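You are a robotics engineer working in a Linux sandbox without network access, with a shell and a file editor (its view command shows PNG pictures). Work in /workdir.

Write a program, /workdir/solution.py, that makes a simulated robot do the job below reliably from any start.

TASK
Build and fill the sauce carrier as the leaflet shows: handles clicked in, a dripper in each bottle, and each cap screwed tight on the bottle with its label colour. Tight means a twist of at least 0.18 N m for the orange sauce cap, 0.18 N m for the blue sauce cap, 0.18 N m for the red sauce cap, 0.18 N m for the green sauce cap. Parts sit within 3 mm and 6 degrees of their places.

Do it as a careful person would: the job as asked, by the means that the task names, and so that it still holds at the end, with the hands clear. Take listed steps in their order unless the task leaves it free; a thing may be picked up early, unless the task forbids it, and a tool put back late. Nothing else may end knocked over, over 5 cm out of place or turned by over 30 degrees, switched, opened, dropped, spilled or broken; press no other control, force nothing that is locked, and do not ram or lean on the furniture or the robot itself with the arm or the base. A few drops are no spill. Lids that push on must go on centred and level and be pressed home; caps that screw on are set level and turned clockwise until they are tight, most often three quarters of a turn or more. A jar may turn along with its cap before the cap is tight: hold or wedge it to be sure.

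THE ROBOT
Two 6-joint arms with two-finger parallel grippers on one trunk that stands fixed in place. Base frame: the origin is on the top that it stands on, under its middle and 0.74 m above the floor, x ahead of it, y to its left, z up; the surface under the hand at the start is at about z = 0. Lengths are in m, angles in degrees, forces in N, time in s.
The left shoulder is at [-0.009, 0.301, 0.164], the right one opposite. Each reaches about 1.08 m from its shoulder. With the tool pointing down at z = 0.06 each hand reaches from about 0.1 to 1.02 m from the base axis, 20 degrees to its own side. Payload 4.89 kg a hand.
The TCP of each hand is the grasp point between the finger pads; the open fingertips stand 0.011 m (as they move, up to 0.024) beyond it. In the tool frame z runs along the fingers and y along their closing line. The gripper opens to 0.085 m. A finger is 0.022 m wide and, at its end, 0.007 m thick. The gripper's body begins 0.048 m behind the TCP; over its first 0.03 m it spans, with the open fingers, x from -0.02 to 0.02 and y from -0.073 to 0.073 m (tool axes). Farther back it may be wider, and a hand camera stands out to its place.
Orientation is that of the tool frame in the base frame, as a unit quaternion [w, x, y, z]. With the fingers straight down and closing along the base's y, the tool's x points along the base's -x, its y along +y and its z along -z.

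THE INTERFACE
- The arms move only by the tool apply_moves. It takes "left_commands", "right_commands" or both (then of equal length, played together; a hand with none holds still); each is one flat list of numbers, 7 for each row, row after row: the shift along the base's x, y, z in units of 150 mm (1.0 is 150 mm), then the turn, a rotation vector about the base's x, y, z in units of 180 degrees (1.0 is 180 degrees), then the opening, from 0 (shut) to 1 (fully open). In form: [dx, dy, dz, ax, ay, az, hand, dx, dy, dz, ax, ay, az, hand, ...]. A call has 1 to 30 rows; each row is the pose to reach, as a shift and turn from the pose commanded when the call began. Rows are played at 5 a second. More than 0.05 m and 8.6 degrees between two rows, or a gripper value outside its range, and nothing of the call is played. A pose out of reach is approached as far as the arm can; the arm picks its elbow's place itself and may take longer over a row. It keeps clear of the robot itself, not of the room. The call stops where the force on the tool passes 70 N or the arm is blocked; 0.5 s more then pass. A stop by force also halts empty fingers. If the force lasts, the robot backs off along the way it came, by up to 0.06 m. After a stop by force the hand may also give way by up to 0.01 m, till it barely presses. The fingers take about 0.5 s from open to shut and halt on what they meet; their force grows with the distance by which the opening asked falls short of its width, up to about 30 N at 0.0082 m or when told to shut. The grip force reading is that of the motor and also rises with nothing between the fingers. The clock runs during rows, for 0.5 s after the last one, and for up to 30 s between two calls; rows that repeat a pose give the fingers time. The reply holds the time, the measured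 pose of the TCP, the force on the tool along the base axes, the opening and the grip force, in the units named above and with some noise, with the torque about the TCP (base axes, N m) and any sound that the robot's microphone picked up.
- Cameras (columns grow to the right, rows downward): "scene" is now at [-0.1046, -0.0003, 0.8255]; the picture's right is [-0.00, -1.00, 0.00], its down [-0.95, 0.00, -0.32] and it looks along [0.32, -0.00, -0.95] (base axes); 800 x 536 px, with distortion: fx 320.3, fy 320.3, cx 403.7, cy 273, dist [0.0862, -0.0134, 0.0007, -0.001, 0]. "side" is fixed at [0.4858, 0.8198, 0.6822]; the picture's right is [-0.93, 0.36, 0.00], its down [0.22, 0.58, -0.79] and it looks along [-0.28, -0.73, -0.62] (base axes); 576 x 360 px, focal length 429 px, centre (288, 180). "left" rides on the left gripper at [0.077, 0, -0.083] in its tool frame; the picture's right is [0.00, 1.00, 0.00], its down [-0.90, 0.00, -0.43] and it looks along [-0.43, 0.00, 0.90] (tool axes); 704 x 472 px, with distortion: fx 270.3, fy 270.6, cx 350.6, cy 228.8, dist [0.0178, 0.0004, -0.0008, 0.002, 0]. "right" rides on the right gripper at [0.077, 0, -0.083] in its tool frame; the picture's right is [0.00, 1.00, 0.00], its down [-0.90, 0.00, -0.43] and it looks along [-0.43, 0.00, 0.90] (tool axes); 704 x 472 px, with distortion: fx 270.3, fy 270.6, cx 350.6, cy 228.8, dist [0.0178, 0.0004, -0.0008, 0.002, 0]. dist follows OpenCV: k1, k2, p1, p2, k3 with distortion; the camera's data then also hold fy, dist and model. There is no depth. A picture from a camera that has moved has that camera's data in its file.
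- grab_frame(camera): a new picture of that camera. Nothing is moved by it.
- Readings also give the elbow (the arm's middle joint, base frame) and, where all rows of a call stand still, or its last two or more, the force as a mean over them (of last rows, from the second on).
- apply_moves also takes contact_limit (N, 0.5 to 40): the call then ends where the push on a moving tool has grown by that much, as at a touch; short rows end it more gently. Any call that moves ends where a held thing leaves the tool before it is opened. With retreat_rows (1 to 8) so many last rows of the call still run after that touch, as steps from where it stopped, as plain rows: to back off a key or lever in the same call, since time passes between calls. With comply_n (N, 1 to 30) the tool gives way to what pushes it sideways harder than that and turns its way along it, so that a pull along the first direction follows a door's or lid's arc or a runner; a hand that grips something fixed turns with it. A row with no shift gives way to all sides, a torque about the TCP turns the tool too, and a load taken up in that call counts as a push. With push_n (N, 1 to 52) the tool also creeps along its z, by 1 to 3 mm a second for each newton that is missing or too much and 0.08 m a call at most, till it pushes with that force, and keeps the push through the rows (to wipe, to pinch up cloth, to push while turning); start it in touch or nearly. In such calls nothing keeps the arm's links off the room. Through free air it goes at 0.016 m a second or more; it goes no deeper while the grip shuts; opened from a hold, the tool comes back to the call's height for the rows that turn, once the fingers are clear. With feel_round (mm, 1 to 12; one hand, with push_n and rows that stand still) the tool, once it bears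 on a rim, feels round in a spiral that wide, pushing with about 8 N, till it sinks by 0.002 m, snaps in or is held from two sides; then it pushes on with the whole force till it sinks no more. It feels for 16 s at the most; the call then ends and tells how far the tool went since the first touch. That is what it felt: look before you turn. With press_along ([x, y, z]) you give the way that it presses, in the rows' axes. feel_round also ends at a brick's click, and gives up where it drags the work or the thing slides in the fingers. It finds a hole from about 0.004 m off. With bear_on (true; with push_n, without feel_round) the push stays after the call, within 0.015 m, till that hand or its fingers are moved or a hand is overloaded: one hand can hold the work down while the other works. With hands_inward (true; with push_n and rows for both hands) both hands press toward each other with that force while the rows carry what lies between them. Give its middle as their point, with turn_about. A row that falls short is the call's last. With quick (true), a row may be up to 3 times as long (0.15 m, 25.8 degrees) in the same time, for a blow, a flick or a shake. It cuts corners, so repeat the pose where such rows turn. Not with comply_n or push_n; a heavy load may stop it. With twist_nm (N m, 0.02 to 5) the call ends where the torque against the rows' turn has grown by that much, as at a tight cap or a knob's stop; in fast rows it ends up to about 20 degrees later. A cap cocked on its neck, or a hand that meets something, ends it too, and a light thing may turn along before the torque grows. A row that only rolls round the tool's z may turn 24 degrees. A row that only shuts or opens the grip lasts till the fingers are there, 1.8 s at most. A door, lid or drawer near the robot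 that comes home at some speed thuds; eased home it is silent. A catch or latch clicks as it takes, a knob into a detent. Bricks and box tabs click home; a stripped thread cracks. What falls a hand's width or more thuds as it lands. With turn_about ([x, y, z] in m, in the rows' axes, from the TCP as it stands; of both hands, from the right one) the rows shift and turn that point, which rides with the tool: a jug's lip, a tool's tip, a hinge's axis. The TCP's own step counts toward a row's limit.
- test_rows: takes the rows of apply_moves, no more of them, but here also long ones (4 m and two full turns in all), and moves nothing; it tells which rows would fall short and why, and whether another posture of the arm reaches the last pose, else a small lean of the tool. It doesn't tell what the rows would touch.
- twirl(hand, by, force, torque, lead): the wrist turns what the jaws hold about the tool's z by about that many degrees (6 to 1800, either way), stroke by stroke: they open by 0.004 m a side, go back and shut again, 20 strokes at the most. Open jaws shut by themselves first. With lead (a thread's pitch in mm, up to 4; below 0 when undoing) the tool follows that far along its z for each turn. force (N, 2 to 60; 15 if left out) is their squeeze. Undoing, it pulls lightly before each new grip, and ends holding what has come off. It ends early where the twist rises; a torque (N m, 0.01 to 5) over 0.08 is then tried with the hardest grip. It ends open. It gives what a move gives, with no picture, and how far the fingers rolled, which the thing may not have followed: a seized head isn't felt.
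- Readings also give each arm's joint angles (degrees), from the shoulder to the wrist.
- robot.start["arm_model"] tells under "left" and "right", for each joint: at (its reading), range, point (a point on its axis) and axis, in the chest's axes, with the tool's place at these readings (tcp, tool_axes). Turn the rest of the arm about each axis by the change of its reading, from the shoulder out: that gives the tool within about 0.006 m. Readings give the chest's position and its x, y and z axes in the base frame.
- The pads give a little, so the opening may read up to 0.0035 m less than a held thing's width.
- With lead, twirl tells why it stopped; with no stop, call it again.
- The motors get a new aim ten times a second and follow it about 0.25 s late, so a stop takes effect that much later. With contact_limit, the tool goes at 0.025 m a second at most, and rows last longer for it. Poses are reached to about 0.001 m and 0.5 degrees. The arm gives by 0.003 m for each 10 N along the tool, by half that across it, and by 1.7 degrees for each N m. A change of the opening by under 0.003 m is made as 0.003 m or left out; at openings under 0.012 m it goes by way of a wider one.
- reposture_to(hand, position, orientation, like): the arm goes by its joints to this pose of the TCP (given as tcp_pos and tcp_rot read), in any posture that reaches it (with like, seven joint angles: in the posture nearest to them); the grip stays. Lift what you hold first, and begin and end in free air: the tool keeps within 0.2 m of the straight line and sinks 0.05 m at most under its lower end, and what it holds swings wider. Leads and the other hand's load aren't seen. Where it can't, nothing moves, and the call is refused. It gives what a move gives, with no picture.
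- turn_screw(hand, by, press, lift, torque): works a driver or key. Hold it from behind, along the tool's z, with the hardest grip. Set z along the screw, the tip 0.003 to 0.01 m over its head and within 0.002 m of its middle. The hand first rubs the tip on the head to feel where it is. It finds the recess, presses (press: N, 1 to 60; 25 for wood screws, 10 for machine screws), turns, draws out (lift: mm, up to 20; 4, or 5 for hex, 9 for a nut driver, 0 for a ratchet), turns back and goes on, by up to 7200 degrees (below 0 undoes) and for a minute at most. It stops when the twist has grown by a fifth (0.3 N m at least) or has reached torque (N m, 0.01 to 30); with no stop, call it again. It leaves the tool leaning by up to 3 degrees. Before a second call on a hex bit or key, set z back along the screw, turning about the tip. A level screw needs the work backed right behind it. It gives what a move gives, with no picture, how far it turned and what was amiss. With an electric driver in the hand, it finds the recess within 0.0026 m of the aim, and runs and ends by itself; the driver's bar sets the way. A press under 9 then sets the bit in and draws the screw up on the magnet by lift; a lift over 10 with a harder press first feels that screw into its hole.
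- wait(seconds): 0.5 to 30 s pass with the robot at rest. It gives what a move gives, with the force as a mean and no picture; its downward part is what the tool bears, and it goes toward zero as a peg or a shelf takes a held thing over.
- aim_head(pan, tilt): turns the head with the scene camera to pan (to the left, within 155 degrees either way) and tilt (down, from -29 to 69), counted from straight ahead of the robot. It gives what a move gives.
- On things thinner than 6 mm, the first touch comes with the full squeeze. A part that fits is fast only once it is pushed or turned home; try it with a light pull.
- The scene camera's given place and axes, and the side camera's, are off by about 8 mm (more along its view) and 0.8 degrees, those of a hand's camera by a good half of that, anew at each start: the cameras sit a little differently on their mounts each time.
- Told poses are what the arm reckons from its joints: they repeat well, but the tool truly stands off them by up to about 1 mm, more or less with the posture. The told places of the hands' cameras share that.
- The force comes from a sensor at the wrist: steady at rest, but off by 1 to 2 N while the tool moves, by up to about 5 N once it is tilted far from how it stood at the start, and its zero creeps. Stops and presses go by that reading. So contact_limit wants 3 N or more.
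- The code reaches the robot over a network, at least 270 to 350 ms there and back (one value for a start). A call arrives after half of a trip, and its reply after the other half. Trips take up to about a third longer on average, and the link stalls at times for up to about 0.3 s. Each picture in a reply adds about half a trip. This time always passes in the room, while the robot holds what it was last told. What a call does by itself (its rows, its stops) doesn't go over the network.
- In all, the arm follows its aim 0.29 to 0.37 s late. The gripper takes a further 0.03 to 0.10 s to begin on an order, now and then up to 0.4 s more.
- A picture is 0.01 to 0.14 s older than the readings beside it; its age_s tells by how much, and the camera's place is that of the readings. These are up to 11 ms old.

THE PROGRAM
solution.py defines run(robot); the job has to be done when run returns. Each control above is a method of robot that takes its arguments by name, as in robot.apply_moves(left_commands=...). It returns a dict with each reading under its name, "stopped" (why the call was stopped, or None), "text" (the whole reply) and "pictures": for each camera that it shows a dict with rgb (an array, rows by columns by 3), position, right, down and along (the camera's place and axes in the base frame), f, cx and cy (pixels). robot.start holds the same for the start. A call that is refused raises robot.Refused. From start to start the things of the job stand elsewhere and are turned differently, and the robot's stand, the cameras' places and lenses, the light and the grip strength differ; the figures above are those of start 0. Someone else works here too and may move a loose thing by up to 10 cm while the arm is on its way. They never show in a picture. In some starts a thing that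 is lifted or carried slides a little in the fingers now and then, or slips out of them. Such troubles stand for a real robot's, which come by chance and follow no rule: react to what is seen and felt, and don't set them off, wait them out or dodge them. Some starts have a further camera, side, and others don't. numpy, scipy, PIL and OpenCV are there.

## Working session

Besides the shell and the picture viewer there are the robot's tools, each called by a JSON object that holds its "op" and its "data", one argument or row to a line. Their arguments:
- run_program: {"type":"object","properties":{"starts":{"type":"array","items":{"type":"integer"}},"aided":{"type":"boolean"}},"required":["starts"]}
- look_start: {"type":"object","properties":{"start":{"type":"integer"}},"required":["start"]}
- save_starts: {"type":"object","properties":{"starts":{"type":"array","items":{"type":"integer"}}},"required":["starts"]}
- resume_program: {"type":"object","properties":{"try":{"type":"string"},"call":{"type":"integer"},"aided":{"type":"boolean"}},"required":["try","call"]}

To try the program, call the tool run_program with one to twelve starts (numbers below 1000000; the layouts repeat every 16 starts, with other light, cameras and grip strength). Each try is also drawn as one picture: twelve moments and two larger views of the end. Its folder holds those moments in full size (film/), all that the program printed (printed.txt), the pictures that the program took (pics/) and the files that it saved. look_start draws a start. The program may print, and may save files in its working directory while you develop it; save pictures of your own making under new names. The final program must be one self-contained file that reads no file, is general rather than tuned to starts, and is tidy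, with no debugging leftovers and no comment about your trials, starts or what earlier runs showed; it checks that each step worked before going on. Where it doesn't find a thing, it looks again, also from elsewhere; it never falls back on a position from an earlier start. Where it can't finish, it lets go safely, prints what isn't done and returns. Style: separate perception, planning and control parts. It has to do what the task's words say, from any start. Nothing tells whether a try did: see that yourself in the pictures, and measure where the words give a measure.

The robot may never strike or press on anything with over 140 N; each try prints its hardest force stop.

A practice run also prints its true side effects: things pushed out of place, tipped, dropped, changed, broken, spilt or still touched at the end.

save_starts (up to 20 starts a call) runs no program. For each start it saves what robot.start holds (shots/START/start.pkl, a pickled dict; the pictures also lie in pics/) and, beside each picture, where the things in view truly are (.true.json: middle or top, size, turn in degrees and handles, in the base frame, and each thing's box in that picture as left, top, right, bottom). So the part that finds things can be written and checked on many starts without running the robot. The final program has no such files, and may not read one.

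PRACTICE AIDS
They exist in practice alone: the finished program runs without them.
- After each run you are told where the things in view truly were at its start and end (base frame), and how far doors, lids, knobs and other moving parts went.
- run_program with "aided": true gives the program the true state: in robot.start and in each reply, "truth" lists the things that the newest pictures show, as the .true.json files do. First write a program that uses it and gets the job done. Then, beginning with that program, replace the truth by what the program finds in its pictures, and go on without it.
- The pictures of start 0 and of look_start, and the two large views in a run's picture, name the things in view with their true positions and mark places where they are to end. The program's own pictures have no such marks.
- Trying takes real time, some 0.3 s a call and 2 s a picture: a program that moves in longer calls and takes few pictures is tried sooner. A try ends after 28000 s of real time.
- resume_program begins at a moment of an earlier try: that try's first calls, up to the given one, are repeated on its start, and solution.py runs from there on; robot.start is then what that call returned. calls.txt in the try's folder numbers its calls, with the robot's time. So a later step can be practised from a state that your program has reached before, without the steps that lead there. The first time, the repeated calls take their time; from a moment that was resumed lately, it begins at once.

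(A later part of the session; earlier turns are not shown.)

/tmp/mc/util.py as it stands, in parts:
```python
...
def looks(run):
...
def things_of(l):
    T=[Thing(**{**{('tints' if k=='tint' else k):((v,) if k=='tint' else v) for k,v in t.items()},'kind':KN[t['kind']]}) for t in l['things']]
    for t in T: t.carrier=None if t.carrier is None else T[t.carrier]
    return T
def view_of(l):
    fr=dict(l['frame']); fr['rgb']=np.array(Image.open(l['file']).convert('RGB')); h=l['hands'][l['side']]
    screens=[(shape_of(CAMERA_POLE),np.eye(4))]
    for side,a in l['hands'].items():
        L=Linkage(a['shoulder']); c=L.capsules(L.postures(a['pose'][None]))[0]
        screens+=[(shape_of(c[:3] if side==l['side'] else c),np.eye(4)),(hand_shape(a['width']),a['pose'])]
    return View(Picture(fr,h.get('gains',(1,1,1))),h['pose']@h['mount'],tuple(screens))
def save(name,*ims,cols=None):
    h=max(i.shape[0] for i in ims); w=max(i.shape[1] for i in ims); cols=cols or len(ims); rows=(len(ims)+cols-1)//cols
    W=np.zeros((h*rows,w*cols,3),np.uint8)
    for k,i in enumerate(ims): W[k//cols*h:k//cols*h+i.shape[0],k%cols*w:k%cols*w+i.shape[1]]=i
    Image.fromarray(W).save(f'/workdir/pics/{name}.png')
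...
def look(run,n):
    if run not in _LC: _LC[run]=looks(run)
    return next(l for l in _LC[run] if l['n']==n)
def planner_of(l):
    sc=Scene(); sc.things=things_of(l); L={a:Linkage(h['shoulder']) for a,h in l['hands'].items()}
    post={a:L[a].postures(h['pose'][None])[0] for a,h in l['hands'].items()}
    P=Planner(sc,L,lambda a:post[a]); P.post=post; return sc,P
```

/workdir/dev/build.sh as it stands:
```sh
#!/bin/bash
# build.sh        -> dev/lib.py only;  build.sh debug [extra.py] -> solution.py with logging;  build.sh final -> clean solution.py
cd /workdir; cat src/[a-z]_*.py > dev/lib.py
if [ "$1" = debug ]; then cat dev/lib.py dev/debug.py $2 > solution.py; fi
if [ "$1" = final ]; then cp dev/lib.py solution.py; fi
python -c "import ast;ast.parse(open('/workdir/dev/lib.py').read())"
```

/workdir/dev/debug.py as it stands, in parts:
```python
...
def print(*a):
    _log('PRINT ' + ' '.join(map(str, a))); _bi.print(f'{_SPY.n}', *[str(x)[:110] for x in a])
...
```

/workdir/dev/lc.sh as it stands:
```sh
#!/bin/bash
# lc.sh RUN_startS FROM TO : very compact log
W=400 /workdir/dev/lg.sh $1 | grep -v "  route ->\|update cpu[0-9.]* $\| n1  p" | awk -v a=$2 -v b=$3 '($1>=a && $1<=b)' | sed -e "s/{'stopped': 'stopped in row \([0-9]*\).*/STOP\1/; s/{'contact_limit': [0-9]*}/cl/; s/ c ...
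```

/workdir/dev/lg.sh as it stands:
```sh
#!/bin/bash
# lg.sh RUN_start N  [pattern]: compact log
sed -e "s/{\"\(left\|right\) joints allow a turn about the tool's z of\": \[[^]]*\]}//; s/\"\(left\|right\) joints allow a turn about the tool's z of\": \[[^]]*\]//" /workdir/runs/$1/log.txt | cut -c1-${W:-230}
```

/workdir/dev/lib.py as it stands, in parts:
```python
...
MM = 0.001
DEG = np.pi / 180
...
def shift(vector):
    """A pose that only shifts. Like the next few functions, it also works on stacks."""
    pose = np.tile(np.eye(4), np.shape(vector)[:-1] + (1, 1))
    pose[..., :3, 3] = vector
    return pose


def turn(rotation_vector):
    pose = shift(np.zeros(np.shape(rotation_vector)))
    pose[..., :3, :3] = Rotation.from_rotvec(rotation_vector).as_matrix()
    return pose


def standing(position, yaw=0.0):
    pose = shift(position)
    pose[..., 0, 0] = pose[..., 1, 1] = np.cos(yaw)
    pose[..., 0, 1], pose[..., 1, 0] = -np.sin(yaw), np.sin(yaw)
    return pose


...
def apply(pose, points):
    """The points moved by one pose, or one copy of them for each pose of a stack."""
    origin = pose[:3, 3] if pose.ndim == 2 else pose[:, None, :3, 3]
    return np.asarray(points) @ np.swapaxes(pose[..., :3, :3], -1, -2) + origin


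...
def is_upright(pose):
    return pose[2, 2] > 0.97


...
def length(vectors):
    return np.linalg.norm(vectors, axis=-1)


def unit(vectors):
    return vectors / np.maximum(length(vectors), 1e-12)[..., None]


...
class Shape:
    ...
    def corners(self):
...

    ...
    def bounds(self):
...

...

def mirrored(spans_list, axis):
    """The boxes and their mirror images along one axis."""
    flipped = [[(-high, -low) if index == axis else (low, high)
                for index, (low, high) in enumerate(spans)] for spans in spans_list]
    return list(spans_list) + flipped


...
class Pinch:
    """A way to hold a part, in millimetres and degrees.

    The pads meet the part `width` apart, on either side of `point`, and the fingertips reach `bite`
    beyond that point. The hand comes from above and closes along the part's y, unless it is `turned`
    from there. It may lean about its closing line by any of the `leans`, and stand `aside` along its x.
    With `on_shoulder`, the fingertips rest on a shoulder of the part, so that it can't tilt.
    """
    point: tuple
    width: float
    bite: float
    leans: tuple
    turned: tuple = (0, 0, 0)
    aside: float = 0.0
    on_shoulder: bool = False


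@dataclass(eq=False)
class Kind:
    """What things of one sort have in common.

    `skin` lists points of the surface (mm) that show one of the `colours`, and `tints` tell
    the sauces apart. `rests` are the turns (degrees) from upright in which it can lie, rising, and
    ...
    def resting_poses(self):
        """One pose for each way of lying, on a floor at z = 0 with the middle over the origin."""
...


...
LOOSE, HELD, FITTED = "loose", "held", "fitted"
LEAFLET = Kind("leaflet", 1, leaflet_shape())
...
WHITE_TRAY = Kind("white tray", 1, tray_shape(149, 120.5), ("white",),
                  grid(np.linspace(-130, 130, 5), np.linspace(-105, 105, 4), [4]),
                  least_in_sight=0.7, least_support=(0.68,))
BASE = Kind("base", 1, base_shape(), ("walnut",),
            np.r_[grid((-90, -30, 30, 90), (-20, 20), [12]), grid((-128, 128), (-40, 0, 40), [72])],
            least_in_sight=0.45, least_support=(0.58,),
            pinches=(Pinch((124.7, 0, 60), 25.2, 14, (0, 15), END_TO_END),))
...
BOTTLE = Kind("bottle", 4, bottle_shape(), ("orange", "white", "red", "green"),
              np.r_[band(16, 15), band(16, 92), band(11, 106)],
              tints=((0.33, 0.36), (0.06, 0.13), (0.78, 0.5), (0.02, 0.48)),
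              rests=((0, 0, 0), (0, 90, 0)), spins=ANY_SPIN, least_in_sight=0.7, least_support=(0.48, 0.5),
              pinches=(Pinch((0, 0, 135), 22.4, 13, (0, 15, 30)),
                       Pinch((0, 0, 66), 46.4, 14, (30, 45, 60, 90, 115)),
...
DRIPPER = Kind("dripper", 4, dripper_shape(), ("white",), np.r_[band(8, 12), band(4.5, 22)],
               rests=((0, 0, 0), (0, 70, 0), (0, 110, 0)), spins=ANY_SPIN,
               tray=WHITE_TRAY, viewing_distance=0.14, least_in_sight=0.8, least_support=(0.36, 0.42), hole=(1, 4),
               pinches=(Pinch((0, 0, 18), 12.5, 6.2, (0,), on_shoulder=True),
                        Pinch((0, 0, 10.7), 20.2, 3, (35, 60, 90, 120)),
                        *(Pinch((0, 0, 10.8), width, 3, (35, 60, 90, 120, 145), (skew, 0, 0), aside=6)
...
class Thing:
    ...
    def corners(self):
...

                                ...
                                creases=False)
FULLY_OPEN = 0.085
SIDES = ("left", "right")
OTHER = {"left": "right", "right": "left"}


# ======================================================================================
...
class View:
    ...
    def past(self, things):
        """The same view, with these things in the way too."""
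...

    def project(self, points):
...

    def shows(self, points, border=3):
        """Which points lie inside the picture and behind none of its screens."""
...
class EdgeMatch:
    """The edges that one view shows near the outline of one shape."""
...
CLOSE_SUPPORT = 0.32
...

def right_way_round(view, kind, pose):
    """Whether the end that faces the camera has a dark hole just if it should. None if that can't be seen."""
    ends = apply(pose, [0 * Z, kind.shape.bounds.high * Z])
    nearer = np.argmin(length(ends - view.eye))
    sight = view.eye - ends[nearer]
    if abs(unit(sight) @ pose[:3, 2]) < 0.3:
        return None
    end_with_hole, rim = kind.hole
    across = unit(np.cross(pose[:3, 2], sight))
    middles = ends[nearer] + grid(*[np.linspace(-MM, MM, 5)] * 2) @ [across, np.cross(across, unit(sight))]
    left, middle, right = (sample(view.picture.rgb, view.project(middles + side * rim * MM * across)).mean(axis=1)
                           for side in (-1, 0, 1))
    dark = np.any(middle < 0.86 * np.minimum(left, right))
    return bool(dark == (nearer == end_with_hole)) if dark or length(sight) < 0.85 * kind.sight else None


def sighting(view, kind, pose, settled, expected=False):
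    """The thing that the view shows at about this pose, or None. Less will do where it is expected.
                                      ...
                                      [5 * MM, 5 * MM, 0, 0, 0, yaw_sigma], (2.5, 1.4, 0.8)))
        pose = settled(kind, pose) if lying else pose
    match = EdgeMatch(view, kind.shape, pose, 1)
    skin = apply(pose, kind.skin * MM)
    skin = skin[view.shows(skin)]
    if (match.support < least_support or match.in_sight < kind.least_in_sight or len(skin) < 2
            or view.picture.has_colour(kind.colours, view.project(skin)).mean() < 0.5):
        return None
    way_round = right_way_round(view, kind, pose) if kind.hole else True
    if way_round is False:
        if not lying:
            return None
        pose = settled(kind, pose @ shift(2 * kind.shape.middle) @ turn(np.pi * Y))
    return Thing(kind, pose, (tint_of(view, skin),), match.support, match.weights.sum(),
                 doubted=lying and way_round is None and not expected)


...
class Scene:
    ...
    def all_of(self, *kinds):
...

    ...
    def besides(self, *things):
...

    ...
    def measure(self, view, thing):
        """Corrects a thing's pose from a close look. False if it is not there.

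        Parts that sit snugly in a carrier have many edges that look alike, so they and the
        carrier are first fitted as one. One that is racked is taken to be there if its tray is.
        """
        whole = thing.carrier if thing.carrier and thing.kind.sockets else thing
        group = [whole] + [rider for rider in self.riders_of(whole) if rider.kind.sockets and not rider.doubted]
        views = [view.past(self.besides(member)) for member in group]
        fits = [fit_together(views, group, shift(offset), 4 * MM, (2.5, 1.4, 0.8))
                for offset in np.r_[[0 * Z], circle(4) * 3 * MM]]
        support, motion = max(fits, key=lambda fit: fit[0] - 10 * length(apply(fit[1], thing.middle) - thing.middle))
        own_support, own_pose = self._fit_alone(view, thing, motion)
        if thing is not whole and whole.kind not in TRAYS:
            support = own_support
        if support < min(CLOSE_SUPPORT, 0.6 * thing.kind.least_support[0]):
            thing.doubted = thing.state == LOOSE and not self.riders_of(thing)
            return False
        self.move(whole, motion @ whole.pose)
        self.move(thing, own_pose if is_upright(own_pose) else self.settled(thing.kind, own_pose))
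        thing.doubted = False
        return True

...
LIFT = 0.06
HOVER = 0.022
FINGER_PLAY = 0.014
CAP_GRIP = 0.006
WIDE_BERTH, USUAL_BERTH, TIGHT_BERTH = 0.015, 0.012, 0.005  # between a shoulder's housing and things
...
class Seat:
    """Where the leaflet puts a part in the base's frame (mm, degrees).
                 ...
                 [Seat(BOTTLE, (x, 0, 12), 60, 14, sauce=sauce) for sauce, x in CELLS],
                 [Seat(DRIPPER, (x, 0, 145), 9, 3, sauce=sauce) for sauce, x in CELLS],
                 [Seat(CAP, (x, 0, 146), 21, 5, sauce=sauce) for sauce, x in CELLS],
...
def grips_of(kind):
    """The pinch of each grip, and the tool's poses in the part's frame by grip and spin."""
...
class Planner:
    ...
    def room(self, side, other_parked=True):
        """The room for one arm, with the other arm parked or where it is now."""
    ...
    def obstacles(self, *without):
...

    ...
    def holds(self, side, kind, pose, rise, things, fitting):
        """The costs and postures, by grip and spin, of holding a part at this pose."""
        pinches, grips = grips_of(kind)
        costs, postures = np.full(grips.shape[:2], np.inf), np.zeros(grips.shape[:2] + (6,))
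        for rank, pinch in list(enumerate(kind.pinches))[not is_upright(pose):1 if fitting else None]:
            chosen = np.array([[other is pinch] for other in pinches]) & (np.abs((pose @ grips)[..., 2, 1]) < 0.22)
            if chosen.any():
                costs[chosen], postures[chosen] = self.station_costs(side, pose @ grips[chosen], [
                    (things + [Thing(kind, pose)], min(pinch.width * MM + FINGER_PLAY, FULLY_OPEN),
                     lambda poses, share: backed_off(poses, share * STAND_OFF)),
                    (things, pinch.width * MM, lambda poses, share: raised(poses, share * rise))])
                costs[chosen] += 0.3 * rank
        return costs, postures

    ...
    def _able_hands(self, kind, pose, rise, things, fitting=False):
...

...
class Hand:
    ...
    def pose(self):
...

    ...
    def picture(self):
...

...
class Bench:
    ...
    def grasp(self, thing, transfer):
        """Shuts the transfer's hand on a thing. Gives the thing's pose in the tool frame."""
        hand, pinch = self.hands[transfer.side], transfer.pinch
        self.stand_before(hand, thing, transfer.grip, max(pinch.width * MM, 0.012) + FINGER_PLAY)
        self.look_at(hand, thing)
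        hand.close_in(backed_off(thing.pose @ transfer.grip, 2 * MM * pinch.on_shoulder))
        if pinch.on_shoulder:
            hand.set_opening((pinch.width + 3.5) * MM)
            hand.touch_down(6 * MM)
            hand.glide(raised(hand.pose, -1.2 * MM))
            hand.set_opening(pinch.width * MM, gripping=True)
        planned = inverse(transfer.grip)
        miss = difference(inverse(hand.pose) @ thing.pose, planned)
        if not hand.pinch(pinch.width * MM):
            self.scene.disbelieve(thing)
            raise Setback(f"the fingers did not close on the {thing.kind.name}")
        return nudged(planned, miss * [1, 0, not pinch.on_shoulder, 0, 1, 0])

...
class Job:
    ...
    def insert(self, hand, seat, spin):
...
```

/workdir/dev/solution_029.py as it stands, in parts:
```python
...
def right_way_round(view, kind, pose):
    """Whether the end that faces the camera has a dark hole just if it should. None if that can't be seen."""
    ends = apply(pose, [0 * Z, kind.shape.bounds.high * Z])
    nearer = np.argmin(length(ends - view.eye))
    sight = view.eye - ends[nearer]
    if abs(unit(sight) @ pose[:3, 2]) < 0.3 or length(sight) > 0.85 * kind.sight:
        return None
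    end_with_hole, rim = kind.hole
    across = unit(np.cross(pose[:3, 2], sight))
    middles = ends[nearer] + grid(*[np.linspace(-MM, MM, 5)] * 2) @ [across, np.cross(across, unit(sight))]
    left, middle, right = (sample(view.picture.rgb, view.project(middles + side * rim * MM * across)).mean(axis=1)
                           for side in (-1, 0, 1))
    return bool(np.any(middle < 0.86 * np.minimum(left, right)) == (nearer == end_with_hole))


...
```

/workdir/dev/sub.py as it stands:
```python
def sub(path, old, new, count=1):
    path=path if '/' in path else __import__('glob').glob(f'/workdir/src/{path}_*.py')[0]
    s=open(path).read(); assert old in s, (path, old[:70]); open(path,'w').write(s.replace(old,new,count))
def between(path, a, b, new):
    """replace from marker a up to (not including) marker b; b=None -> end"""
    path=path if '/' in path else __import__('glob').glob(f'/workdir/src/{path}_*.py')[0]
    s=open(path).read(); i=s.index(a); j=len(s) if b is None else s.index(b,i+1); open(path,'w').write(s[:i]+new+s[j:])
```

View /workdir/runs/033_start223/film.png

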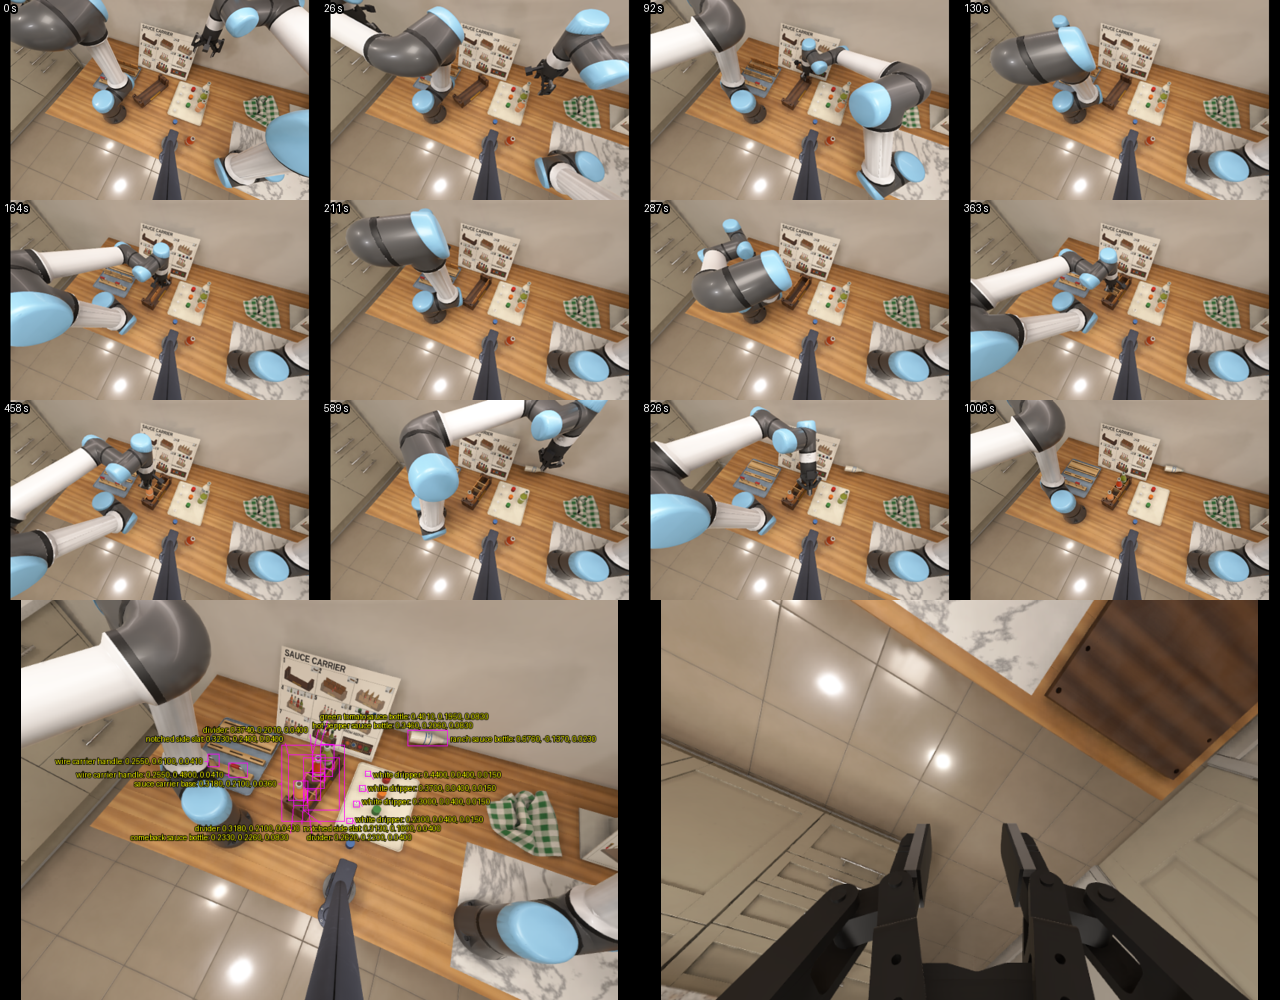

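```bash
cd /workdir && C=150 dev/lc.sh 033_start212 306 336; echo ......; grep -n "update\|closeup\|Setback\|pick_up" runs/033_start212/log.txt | awk -F: '{print $2 $3}' | awk '$1>=336 && $1<=600' | grep -i "dripper" | cut -c1-230
```

```text
306 closeup True <green bottle [159.1 5.3 12. ] y71.5 up1.00 fitted> moved[0.36 0.93 0. ] sup0.82 true-est[-0.1 -0.3 0. ] yaw-19.0 tilt0
306 find base dripper
306 pick_up < dripper [ 299.5 -176.2 4. ] y0.0 up1.00 loose> T(right w12.5 lean0 c0.67)
306 stand_before right < dripper [ 299.5 -176.2 4. ] y0.0 up1.00 loose> [-0. 0. 36.2] 0.0265
306 route [ 1.03 0.41 0.31 -0.01 0. -1.36] [ 0.39 0.31 0.19 -0. -0. -1.44] [-2.9322,2.9322] 0.0367 []
307 mv r n8 p[ 299.8 -177.3 132. ] w26.9 F[ 0. -0.3 0.7] T[0.03 0.01 0.03] 
308 mv r n2 p[ 298.7 -175.8 110.1] w26.9 F[-0.9 -0.3 0.5] T[ 0.04 -0.13 0.04] 
309 closeup True < dripper [ 300.1 -176.2 4. ] y0.0 up1.00 loose> moved[0.01 0. 0. ] sup0.63 true-est[0.9 0.2 0. ] yaw-125.0 tilt0
310 mv r n3 p[ 300.4 -175.9 82.7] w26.9 F[-0.6 -0.4 0.5] T[ 0.04 -0.09 0.04] 
311 mv r n10 cl p[ 300.2 -176.1 41.3] w26.9 F[-0.5 -0.6 0.9] T[ 0.09 -0.07 0.03] 
312 mv r n2 p[ 300.2 -176.1 41.3] w15.5 F[-0.8 -1. 0.7] T[ 0.14 -0.12 0.04] 
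313 mv r n5 cl p[ 300.5 -176.1 39.8] w16.0 F[-0.8 -1. 1.9] T[ 0.14 -0.13 0.04] STOP5
314 mv r n2 p[ 300.4 -176.1 39.7] w16.0 F[-1.4 -1.3 3.7] T[ 0.16 -0.12 0.03] 
315 mv r n2 p[ 300.4 -176. 39.9] w15.5 F[-1.5 -1.3 4.2] T[ 0.14 -0.12 0.04] 
316 mv r n2 p[ 300.4 -176. 40. ] w12.4 F[-0.8 -0.7 1.4] T[ 0.12 -0.14 0.03] STOP2
316 PRINT Setback: the right arm stopped in row 2 (right hand): the force on the tool passed its limit at 70 N (the readings are from after the stop);
316 recover 
317 mv r n2 p[ 300.3 -176. 40. ] w26.0 F[-0.8 -0.9 0.9] T[ 0.12 -0.11 0.03] {'stops so far': '1, the hardest at 70 N'}
318 mv r n5 p[ 300.1 -176.1 110.1] w26.0 F[-0.2 -0.9 0.6] T[ 0.12 -0.02 0.02] {'stops so far': '1, the hardest at 70 N'}
319 find base dripper
319 pick_up < dripper [ 299.7 -176.2 4. ] y0.0 up1.00 loose> T(left w12.5 lean0 c0.88)
319 stand_before left < dripper [ 299.7 -176.2 4. ] y0.0 up1.00 loose> [-0. 0. 36.2] 0.0265
319 route [ 0.39 0.31 0.19 0. 0.01 -1.43] [-2.62 0.36 0.42 0. 0. 0. ] [-2.9322,2.9322] 0.0264 []
320 mv r n14 p[ 346.4 -612.3 309.6] w26.0 F[-0.7 -1. 0.3] T[ 0.15 -0.07 0.02] {'stops so far': '1, the hardest at 70 N'}
321 mv r n17 p[-184. -715.5 341.7] w26.0 F[-0.2 -0.3 0. ] T[ 0.05 -0.01 0.01] {'stops so far': '1, the hardest at 70 N'}
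321 route [2.62 0.36 0.42 0. 0. 0. ] [-0.98 0.63 0.19 -0. -0. -0.07] [-2.9322,2.9322] 0.0850 []
322 mv l n24 p[406.3 360.6 217.9] w26.5 F[ 0.2 0.8 -0.2] T[-0.15 0.05 0.02] {'stops so far': '1, the hardest at 70 N'}
323 mv l n20 p[ 299.2 -175.8 110.1] w26.5 F[ 0.5 0.7 -0.4] T[-0.13 0.09 0. ] {'stops so far': '1, the hardest at 70 N'}
324 closeup True < dripper [ 300.4 -177. 4. ] y0.0 up1.00 loose> moved[ 0. -0. 0.] sup0.54 true-est[-0.4 1. 0. ] yaw-126.0 tilt0
325 mv l n3 p[ 301. -176.2 81.8] w26.5 F[ 0.7 -0.5 -0.1] T[0.04 0.12 0.01] {'stops so far': '1, the hardest at 70 N'}
326 mv l n9 cl p[ 300.6 -177.6 42.9] w26.5 F[-0.2 0.2 -0.3] T[-0.04 -0.02 0.01] {'stops so far': '1, the hardest at 70 N'}
329 mv l n2 p[ 299.5 -177.4 42.1] w16.4 F[0.5 0.1 0.1] T[-0.05 0.08 0. ] {'stops so far': '1, the hardest at 70 N'}
330 mv l n5 cl p[ 299.8 -177.4 40.5] w16.4 F[0.7 0.9 0.8] T[-0.09 0.1 0.01] STOP5
331 mv l n2 p[ 299.9 -177.4 40.4] w16.4 F[0.9 1. 2.8] T[-0.1 0.12 0.01] {'stops so far': '1, the hardest at 70 N'}
332 mv l n2 p[ 299.9 -177.1 40.7] w12.4 F[0. 1.3 2.9] T[-0.03 0.15 0. ] {'stops so far': '1, the hardest at 70 N'}
333 mv l n2 p[ 299.9 -177.2 39.3] w19.5 F[ 1.2 0.3 -0.8] T[-0.07 0.19 0.01] {'stops so far': '1, the hardest at 70 N'}
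334 mv l n2 p[ 299.8 -177.2 39.3] w33.2 F[ 1.2 0.2 -1.1] T[-0.05 0.19 0.01] {'stops so far': '1, the hardest at 70 N'}
334 PRINT Setback: the fingers did not close on the dripper.
334 recover 
335 mv l n5 p[ 299.4 -176.8 109.3] w33.2 F[ 1.3 0.3 -0.7] T[-0.05 0.21 -0.02] {'stops so far': '1, the hardest at 70 N'}
336 update ~< dripper [ 299.4 -177.3 4. ] y0.0 up1.00 loose> true-est[-0.4 0.3 0. ] yaw-126.0 tilt0
336 find base dripper
336 pick_up < dripper [ 299.4 -177.3 4. ] y0.0 up1.00 loose> T(left w12.5 lean0 c0.62)
336 stand_before left < dripper [ 299.4 -177.3 4. ] y0.0 up1.00 loose> [-0. 0. 36.2] 0.0265
......
336 827   update cpu5.5 ~< dripper [ 299.4 -177.3    4. ] y0.0 up1.00 loose> true-est[-0.4  0.3  0. ] yaw-126.0 tilt0
336 827 pick_up < dripper [ 299.4 -177.3    4. ] y0.0 up1.00 loose> T(left w12.5 lean0 c0.62)
338 836   closeup True < dripper [ 299.2 -177.2    4. ] y0.0 up1.00 loose> moved[ 0. -0.  0.] sup0.58 true-est[-0.2  0.2  0. ] yaw-126.0 tilt0 cpu0.1
363 887   closeup True < dripper [327.4  -8.2 145. ] y11.5 up1.00 fitted> moved[ 0.26 -1.41  0.  ] sup0.63 true-est[-0.4  1.2  0. ] yaw-117.0 tilt0 cpu0.1
363 887 pick_up < dripper [ 250.2 -210.9    4. ] y0.0 up1.00 loose> T(left w12.5 lean0 c0.66)
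365 892   closeup True < dripper [ 250.7 -210.9    4. ] y0.0 up1.00 loose> moved[ 0.01 -0.    0.  ] sup0.46 true-est[-0.7  0.9  0. ] yaw-90.0 tilt0 cpu0.1
390 942   closeup True < dripper [271.5  -3.  145. ] y11.5 up1.00 fitted> moved[-0.54 -0.02  0.  ] sup0.72 true-est[-0.5  1.   0. ] yaw-78.0 tilt0 cpu0.1
390 942 pick_up < dripper [ 178.8 -209.5    4. ] y0.0 up1.00 loose> T(left w12.5 lean0 c0.66)
392 947   closeup True < dripper [ 180.7 -210.3    4. ] y0.0 up1.00 loose> moved[ 1.88 -0.83  0.  ] sup0.43 true-est[-0.7  0.3  0. ] yaw-90.0 tilt0 cpu0.1
418 998   closeup True < dripper [215.4  -0.8 145. ] y11.5 up1.00 fitted> moved[-0.34 -0.54  0.  ] sup0.69 true-est[-0.4  0.8  0. ] yaw-78.0 tilt0 cpu0.1
420 1003   update cpu5.7 +< dripper [ 390.7 -191.5   17.8] y-93.0 up-0.37 loose?>s0.52 true-est[-1.3  2.3  0.3] yaw64.0 tilt110
468 1219 pick_up < dripper [ 390.7 -191.5   17.8] y-93.0 up-0.37 loose> T(right w20.2 lean90 c3.21)
470 1255   closeup True < dripper [ 389.7 -189.9   17.5] y88.3 up-0.33 loose> moved[0.04 0.63 0.  ] sup0.48 true-est[-0.   0.5  0.2] yaw64.0 tilt110 cpu0.2
470 1255 PRINT Setback the right arm does not see the dripper where it was.
470 1255 pick_up < dripper [ 389.7 -189.9   17.5] y88.3 up-0.33 loose> T(left w20.2 lean90 c3.36)
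476 1308   closeup True < dripper [ 390.3 -187.5   14. ] y-91.1 up0.21 loose> moved[0.6  2.38 0.64] sup0.17 true-est[-0.5 -2.3 -2.3] yaw64.0 tilt110 cpu0.1
493 1340 pick_up < dripper [ 239.7 -119.9    6.2] y180.0 up0.34 loose> T(left w20.2 lean35 c3.43)
495 1346   update cpu0.2 ~< dripper [ 239.7 -119.9    6.2] y180.0 up0.34 loose?> true-est[-1.   0.9  0.1] yaw-21.0 tilt113
495 1346   closeup True < dripper [ 235.3 -119.4    5.4] y179.9 up0.41 loose> moved[-4.35  0.52 -0.06] sup0.24 true-est[3.6 0.4 0.1] yaw-21.0 tilt113 cpu0.1
517 1384 pick_up < dripper [150.  -69.9  -0. ] y-75.0 up1.00 loose> T(left w12.5 lean0 c0.69)
521 1394   closeup True < dripper [149.6 -65.1  13.8] y107.9 up-0.37 loose> moved[-0.25 -0.03 -1.63] sup0.67 true-est[-0.5  0.4  0.3] yaw83.0 tilt113 cpu0.1
521 1394 PRINT Setback the left arm does not see the dripper where it was.
521 1394 PRINT Setback no hand can bring the green dripper.
523 1402   update cpu1.3 ~< dripper [150.6 -66.8  13.8] y106.6 up-0.37 loose> true-est[-1.7  2.   0.3] yaw83.0 tilt113
523 1402 PRINT Setback no hand can bring the green dripper.
526 1413   update cpu0.3 ~< dripper [147.3 -56.5   0. ] y0.0 up1.00 loose> true-est[-1.3  1.5 -1. ] yaw83.0 tilt113
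526 1413 pick_up < dripper [147.3 -56.5   0. ] y0.0 up1.00 loose> T(left w20.2 lean35 c3.84)
528 1421   update cpu1.7 ~< dripper [147.3 -56.5   0. ] y0.0 up1.00 loose?> true-est[-1.3  1.5 -1. ] yaw83.0 tilt113
528 1421   closeup True < dripper [150.4 -59.1   0. ] y0.0 up1.00 loose> moved[ 3.12 -2.57  0.  ] sup0.37 true-est[-4.4  4.1 -1. ] yaw83.0 tilt113 cpu0.1
550 1458 pick_up < dripper [150.  -69.9  -0. ] y-30.0 up1.00 loose> T(left w12.5 lean0 c0.70)
554 1469   closeup True < dripper [151.1 -75.6  13.8] y80.6 up-0.37 loose> moved[ 0.01  0.36 -0.05] sup0.68 true-est[-0.8  1.6  0.3] yaw58.0 tilt113 cpu0.1
554 1469 PRINT Setback the left arm does not see the dripper where it was.
554 1469 pick_up < dripper [151.1 -75.6  13.8] y80.6 up-0.37 loose> T(right w20.2 lean120 c3.97)
560 1522   closeup True < dripper [149.7 -74.9  13.8] y79.9 up-0.37 loose> moved[-0.01  0.01 -0.02] sup0.66 true-est[0.5 0.9 0.3] yaw58.0 tilt113 cpu0.1
578 1556 pick_up < dripper [ 160.3 -119.9    6.2] y0.0 up0.34 loose> T(right w20.2 lean60 c4.11)
582 1567   closeup True < dripper [ 161.3 -120.4    5.4] y1.0 up0.41 loose> moved[0.   0.02 0.  ] sup0.63 true-est[-0.2  0.6  0.1] yaw25.0 tilt68 cpu0.1
597 1596 pick_up < dripper [150.  -69.9  -0. ] y-45.0 up1.00 loose> T(right w12.5 lean0 c0.69)
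599 1602   closeup True < dripper [149.8 -69.5   0. ] y-45.0 up1.00 loose> moved[0. 0. 0.] sup0.83 true-est[0.2 0.5 0. ] yaw-36.0 tilt0 cpu0.1
```

```bash
cd /workdir && grep "inhand dripper\|closeup\|Setback\|pick_up\|lower_load ->\|insert\|set_down" runs/033_start221/log.txt | awk '$1>=335 && $1<=545' | cut -c1-170 | awk '{ if ($3=="lower_load") printf "%s ", $5; else print }'
```

```text
-0.0003 342 800   closeup True < dripper [290.7 145.4 145. ] y11.7 up1.00 fitted> moved[-0.17  0.21  0.  ] sup0.67 true-est[ 0.3 -0.4  0. ] yaw-79.0 tilt0 cpu0.1
342 800 pick_up < dripper [370.1 -60.1   4. ] y0.0 up1.00 loose> T(left w12.5 lean0 c0.67)
344 806   closeup True < dripper [370.  -60.4   4. ] y0.0 up1.00 loose> moved[0.02 0.   0.  ] sup0.39 true-est[0.  0.4 0. ] yaw-90.0 tilt0 cpu0.1
353 822   inhand dripper [ 0.  0.  0.  0. -0. -0.] sup0.59 true-est[ 0.1 -0.1 -0. ] yaw-90.0 tilt0
353 822 insert left green dripper(85.5, 0, 145) [ 0. -0.  0.]
356 828   inhand dripper [ 0.  0. -0.  0.  0. -0.] sup0.20 true-est[ 0.3  0.3 -4. ] yaw-74.0 tilt1
356 828   closeup True <green bottle [235.4 163.5  12. ] y26.7 up1.00 fitted> moved[-0.13  0.78  0.  ] sup0.73 true-est[-0.4 -0.5  0. ] yaw-64.0 tilt0 cpu0.2
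0.0035 0.0035 0.0033 0.0034 0.0035 386 872   inhand dripper [ 0. -0.  0.  0.  0. -0.] sup0.21 true-est[-0.5  0.7 -3. ] yaw-73.0 tilt1
386 872   closeup True <green bottle [235.6 163.7  12. ] y26.7 up1.00 fitted> moved[0.2  0.13 0.  ] sup0.74 true-est[-0.6 -0.7  0. ] yaw-64.0 tilt0 cpu0.2
0.0034 0.0036 0.0033 0.0032 0.0032 0.0034 0.0032 439 947   inhand dripper [-0.  0. -0.  0.  0.  0.] sup0.21 true-est[-0.7  0.7 -3.3] yaw-73.0 tilt0
439 947   closeup True <green bottle [236.  163.7  12. ] y26.7 up1.00 fitted> moved[0.35 0.09 0.  ] sup0.72 true-est[0.  0.3 0. ] yaw-64.0 tilt0 cpu0.2
0.0034 0.0036 0.0036 0.0035 0.0033 0.0032 0.0033 0.0033 0.0033 496 1030 PRINT Setback: the green dripper does not go down into its place.
496 1030 set_down left [370.  -60.4   4. ] None
499 1035   inhand dripper [ 0.  0.  0. -0.  0.  0.] sup0.23 true-est[ 0.1  0.2 -2.5] yaw-84.0 tilt1
0.0030 507 1051 pick_up < dripper [370.  -60.4   4. ] y0.0 up1.00 loose> T(left w12.5 lean0 c0.64)
509 1054   closeup True < dripper [370.5 -59.2   4. ] y0.0 up1.00 loose> moved[-0.01 -0.01  0.  ] sup0.48 true-est[-0.5  0.2  0. ] yaw-85.0 tilt0 cpu0.1
523 1076   inhand dripper [0. 0. 0. 0. 0. 0.] sup0.40 true-est[-0.3  0.9 -0.1] yaw-83.0 tilt0
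523 1076 insert left green dripper(85.5, 0, 145) [ 0. -0.  0.]
526 1083   inhand dripper [-0. -0.  0.  0.  0. -0.] sup0.21 true-est[-1.2  0.4 -0. ] yaw-75.0 tilt0
526 1083   closeup True <green bottle [235.7 164.3  12. ] y26.7 up1.00 fitted> moved[-0.25  0.55  0.  ] sup0.76 true-est[ 0.3 -0.3  0. ] yaw-63.0 tilt0 cpu0.2
-0.0002 533 1095   closeup True < dripper [235.8 164.1 145. ] y11.7 up1.00 fitted> moved[ 0.13 -0.23  0.  ] sup0.64 true-est[ 0.2 -0.1  0. ] yaw-76.0 tilt0 cpu0.1
533 1095 pick_up <orange cap [ 370.  -134.5    4. ] y0.0 up1.00 loose> T(left w29.7 lean0 c0.52)
535 1102   closeup True <orange cap [ 370.  -135.1    4. ] y0.0 up1.00 loose> moved[ 0.02 -0.62  0.  ] sup0.77 cpu0.1
544 1117 insert left orange cap(-85.5, 0, 146) [-0.  0.  0.]
```

```bash
cd /workdir && grep -h "PRINT Setback.*passed its limit\|PRINT Setback.*blocked" runs/0{19,20,22,25,26,28,31,33}_*/log.txt /dev/null -H | cut -c1-200; echo; python - <<'EOF'
import glob,re,collections
H=collections.Counter(); n=0
for f in glob.glob('/workdir/runs/0[23][0-9]_*/log.txt'):
    if int(f.split('/')[-2][:3])<25: continue
    cur=None
    for line in open(f):
        w=line.split()
        if len(w)>2 and w[2] in('insert','set_down','pick_up'): cur='dripper' if w[2]=='insert' and 'dripper' in line else None; n+=bool(cur)
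        if cur and 'lower_load ->' in line and '221' not in f: H[round(float(w[4])*1000) if w[4]!='None' else 99]+=1
print(n,sorted(H.items()))
EOF
cd dev; cat > tmp.py <<'EOF'
from util import *
run='033_start212'
L=looks(run); ims=[]
for n in 420,470,476,495,521,526,528,554:
    i=[l['n'] for l in L].index(n); l=L[i]; v=view_of(l)
    t=[t for t in l['truth'] if 'dripper' in t['name'] and t['tilt']>5][0]
    x=[x for x in things_of(L[i+1]) if x.kind is DRIPPER and x.state!=FITTED][0]
    px=v.project(np.array([t['centre']]))[0]; d=length(v.eye-t['centre']); r=int(6/d)
    im=v.picture.rgb[int(px[1])-r:int(px[1])+r,int(px[0])-r:int(px[0])+r].clip(0,255).astype(np.uint8)
    im=cv2.resize(im,(300,300),interpolation=cv2.INTER_CUBIC); cv2.putText(im,f"{n} {d:.3f}",(4,20),0,0.6,(0,160,0),2); ims.append(im)
save('a',*ims,cols=4)
EOF
python tmp.py
```

```text
runs/020_start18/log.txt:531 1064 PRINT Setback: the left arm stopped in row 2 (left hand): the force on the tool passed its limit at 70 N (the readings are from after the stop); the commanded pose is
runs/026_start58/log.txt:156 372 PRINT Setback: the right arm stopped in row 10 (right hand): the force on the tool passed its limit at 85 N (the readings are from after the stop); the commanded pose 
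runs/033_start212/log.txt:316 771 PRINT Setback: the right arm stopped in row 2 (right hand): the force on the tool passed its limit at 70 N (the readings are from after the stop); the commanded pose 

197 [(-1, 4), (0, 172), (1, 11), (2, 1), (3, 3)]
```

View /workdir/pics/a.png

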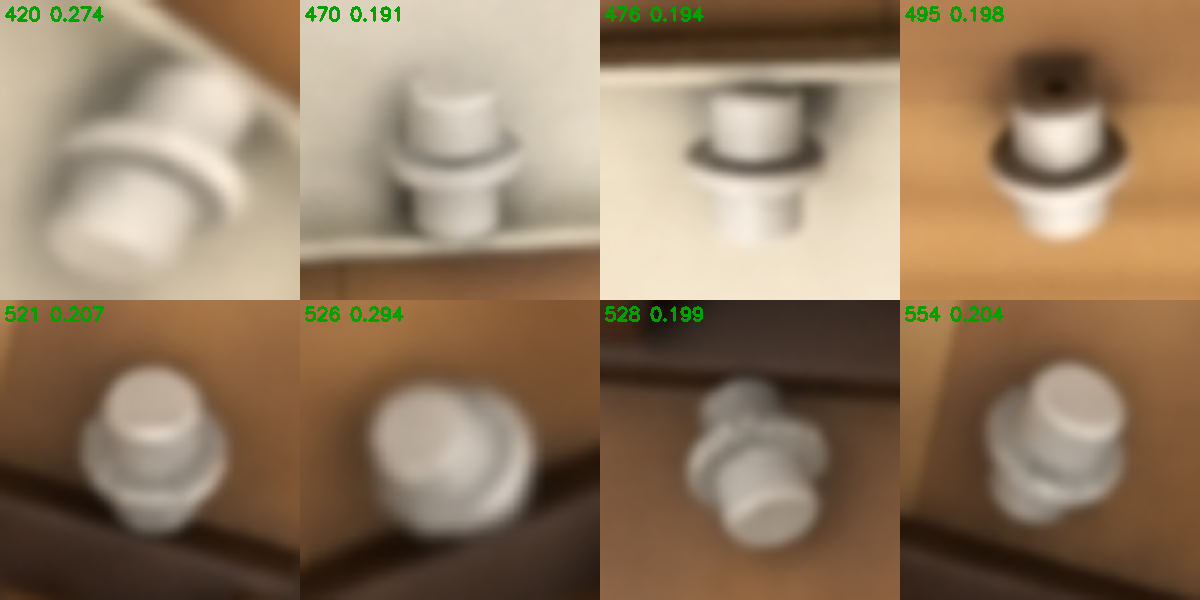

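```bash
cd /workdir/dev && cat > tmp.py <<'EOF'
from util import *
import lib
run='033_start212'
L=looks(run)
_s=lib.sighting
for l in L:
    if not 420<=l['n']<=476: continue
    t=[t for t in l['truth'] if 'dripper' in t['name'] and t['tilt']>5]
    v=view_of(l); sc,P=planner_of(l)
    X_=[x for x in sc.things if x.kind is DRIPPER and x.state!=FITTED]
    if not X_: continue
    x=X_[0]; d=length(v.eye-x.middle)
    if d>.36: continue
    cv=v.past(sc.besides(x))
    s=sighting(cv,DRIPPER,x.pose,sc.settled,expected=True)
    print(l['n'],'d %.3f cos %.2f'%(d,unit(v.eye-x.middle)@x.pose[:3,2]),'insight %.2f'%EdgeMatch(cv,DRIPPER.shape,x.pose,1).in_sight,x.middle*1000,x.pose[:3,2],'|',s and (round(s.support,2),s.middle*1000,s.pose[:3,2],right_way_round(cv,DRIPPER,s.pose)),t and t[0]['centre'])
print(sc.all_of(WHITE_TRAY)[0].corners.max(0))
EOF
python tmp.py; cat > t_hole.py <<'EOF'
from util import *
R=[]
for run in sorted(glob.glob('/workdir/runs/03[13]_*')):
    run=run.split('/')[-1]; k=0
    for l in looks(run):
        if not l['file']: continue
        h=l['hands'][l['side']]; eye=(h['pose']@h['mount'])[:3,3]
        ts=[t for t in l['truth'] if 'dripper' in t['name'] and t.get('tilt',0)<5 and t['centre'][2]<.02 and .24<length(t['centre']-eye)<.36]
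        if not ts: continue
        k+=1
        if k>12: break
        v=view_of(l); sc,P=planner_of(l)
        cv=v.past([x for x in sc.besides() if not (x.kind is DRIPPER and x.state==LOOSE)])
        for t in ts:
            p=np.array(t['centre'])
            if not cv.shows(p[None])[0]: continue
            DRIPPER.hole=(); s=sighting(cv,DRIPPER,shift(p-.011*Z),sc.settled); DRIPPER.hole=(1,4)
            if s: R.append([length(p-eye),right_way_round(cv,DRIPPER,s.pose) is True])
R=np.array(R)
for lo,hi in (.24,.262),(.262,.285),(.285,.31),(.31,.335),(.335,.36):
    r=R[(R[:,0]>=lo)&(R[:,0]<hi)]; print(lo,hi,len(r),r[:,1].mean())
EOF
python t_hole.py
```

```text
422 d 0.322 cos -0.23 insight 1.00 [ 391.25 -181.27   13.71] [ 0.05  0.93 -0.37] | (np.float64(0.31), array([ 389.28, -180.67,   13.71]), array([ 0.07,  0.92, -0.37]), None) [0.39, -0.179, 0.014]
424 d 0.324 cos -0.09 insight 0.24 [ 391.25 -181.27   13.71] [ 0.05  0.93 -0.37] | None [0.39, -0.179, 0.014]
426 d 0.313 cos -0.89 insight 0.34 [ 391.25 -181.27   13.71] [ 0.05  0.93 -0.37] | None [0.39, -0.179, 0.014]
428 d 0.244 cos -0.69 insight 1.00 [ 391.25 -181.27   13.71] [ 0.05  0.93 -0.37] | None [0.39, -0.179, 0.014]
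434 d 0.247 cos -0.22 insight 0.99 [ 391.25 -181.27   13.71] [ 0.05  0.93 -0.37] | None [0.39, -0.179, 0.014]
457 d 0.294 cos 0.35 insight 0.79 [ 391.25 -181.27   13.71] [ 0.05  0.93 -0.37] | None [0.39, -0.179, 0.014]
468 d 0.239 cos 0.06 insight 0.94 [ 391.25 -181.27   13.71] [ 0.05  0.93 -0.37] | None [0.39, -0.179, 0.014]
470 d 0.192 cos -0.41 insight 1.00 [ 391.25 -181.27   13.71] [ 0.05  0.93 -0.37] | None [0.39, -0.179, 0.014]
476 d 0.194 cos 0.36 insight 0.82 [ 390.05 -179.51   13.82] [ 0.03  0.94 -0.33] | None [0.39, -0.179, 0.014]
[ 0.43 -0.16  0.01]
0.24 0.262 17 1.0
0.262 0.285 42 1.0
0.285 0.31 81 1.0
0.31 0.335 87 1.0
0.335 0.36 65 1.0
```

```bash
cd /workdir/dev && cat > /tmp/e5.py <<'EOF'
import sys; sys.path.insert(0,'/workdir/dev')
from sub import *
sub('e','''    dark = np.any(middle < 0.86 * np.minimum(left, right))
    return bool(dark == (nearer == end_with_hole)) if dark or length(sight) < 0.85 * kind.sight else None
''','''    return bool(np.any(middle < 0.86 * np.minimum(left, right)) == (nearer == end_with_hole))
''')
sub('e','''    ends = apply(pose, [0 * Z, kind.shape.bounds.high * Z])
''','''    if not kind.hole:
        return True
    ends = apply(pose, [0 * Z, kind.shape.bounds.high * Z])
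''')
sub('e','right_way_round(view, kind, pose) if kind.hole else True','right_way_round(view, kind, pose)')
sub('e','@ turn(np.pi * Y))','@ turn(np.pi * X))')
sub('e','''        if support < min(CLOSE_SUPPORT, 0.6 * thing.kind.least_support[0]):
''','''        least_support = min(CLOSE_SUPPORT, 0.6 * thing.kind.least_support[0] if is_upright(own_pose) else 1)
        if support < least_support or right_way_round(view, thing.kind, own_pose) is False:
''')
sub('g','Seat(DRIPPER, (x, 0, 145), 9, 3,','Seat(DRIPPER, (x, 0, 145), 9, 6,')
sub('c','''    aside: float = 0.0
    on_shoulder: bool = False
''','''    aside: float = 0.0
    slope: float = 13.0
    play: float = FINGER_PLAY / MM
    on_shoulder: bool = False

    @property
    def opening(self):
        return min((max(self.width, 12) + self.play) * MM, FULLY_OPEN)
''')
sub('c','''    With `on_shoulder`''','''    That line may be off level by up to `slope`. The fingers come in `play` wider than the part.
    With `on_shoulder`''')
sub('c','FULLY_OPEN = 0.085\n','')
sub('c','''def mirrored(''','''FULLY_OPEN = 0.085
FINGER_PLAY = 0.014


def mirrored(''')
sub('g','FINGER_PLAY = 0.014\n','')
sub('g','''            chosen = np.array([[other is pinch] for other in pinches]) & (np.abs((pose @ grips)[..., 2, 1]) < 0.22)
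''','''            chosen = np.array([[other is pinch] for other in pinches]) & (slopes < np.sin(pinch.slope * DEG))
''')
sub('g','''        for rank, pinch in list(enumerate''','''        slopes = np.abs((pose @ grips)[..., 2, 1])
        for rank, pinch in list(enumerate''')
sub('g','''min(pinch.width * MM + FINGER_PLAY, FULLY_OPEN),''','pinch.opening,')
sub('i','max(pinch.width * MM, 0.012) + FINGER_PLAY)','pinch.opening)')
EOF
python /tmp/e5.py && ./build.sh && cat > t_wall.py <<'EOF'
from util import *
l=look('033_start223',309); sc,P=planner_of(l)
x=[t for t in sc.all_of(BOTTLE) if t.state!=FITTED][0]; x.doubted=False
print(x.middle,x.pose[:3,2],P.room('left').wall,[t['centre'] for t in l['truth'] if 'ranch' in t['name']])
base=sc.all_of(BASE)[0]; leaf=sc.all_of(LEAFLET)[0]; R=BOTTLE.resting_poses[1]
poses={'real':x.pose,'wall2':standing([.677,-.2,0],90*DEG)@R,'wall3':standing([.677,-.2,0],-90*DEG)@R,'wall15':standing([.662,-.2,0],-105*DEG)@R,
 'base':base.pose@standing([0,-.072,0],0)@R,'base2':base.pose@standing([0,-.072,0],np.pi)@R,'foot':standing([leaf.pose[0,3]-.015,.33,0],90*DEG)@R,'column':standing([.06+.1,.40,0],90*DEG)@R}
old=BOTTLE.pinches
for name,pin in {'old':old,'neck8':old+(Pinch((0,0,133),22.4,3,(60,75,90,105),slope=62,play=8),),'neck6':old+(Pinch((0,0,133),22.4,2.5,(60,75,90,105),slope=62,play=6),),
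   'body':old+(Pinch((0,0,70),46.4,3,(60,75,90,105),slope=62,play=6),)}.items():
    BOTTLE.pinches=pin; grips_of.cache_clear()
    print(name,{k:{s:round(h[0].min(),1) for s,h in P._able_hands(BOTTLE,q,LIFT,P.obstacles(x)).items()} for k,q in poses.items()})
EOF
python t_wall.py | sed 's/np.float64//g'
```

```text
[ 0.68 -0.14  0.02] [ 0.18 -0.98  0.01] 0.6933408314885345 [[0.676, -0.137, 0.023]]
old {'real': {}, 'wall2': {}, 'wall3': {}, 'wall15': {}, 'base': {}, 'base2': {}, 'foot': {}, 'column': {}}
neck8 {'real': {}, 'wall2': {}, 'wall3': {}, 'wall15': {'left': (2.3), 'right': (2.3)}, 'base': {'left': (2.3), 'right': (2.3)}, 'base2': {'left': (2.3), 'right': (2.3)}, 'foot': {'left': (1.9), 'right': (1.9)}, 'column': {}}
neck6 {'real': {}, 'wall2': {}, 'wall3': {}, 'wall15': {'left': (2.3), 'right': (2.3)}, 'base': {'left': (2.3), 'right': (2.3)}, 'base2': {'left': (2.3), 'right': (2.3)}, 'foot': {'left': (1.9), 'right': (1.9)}, 'column': {}}
body {'real': {}, 'wall2': {}, 'wall3': {}, 'wall15': {}, 'base': {}, 'base2': {}, 'foot': {'left': (2.3), 'right': (2.4)}, 'column': {}}
```

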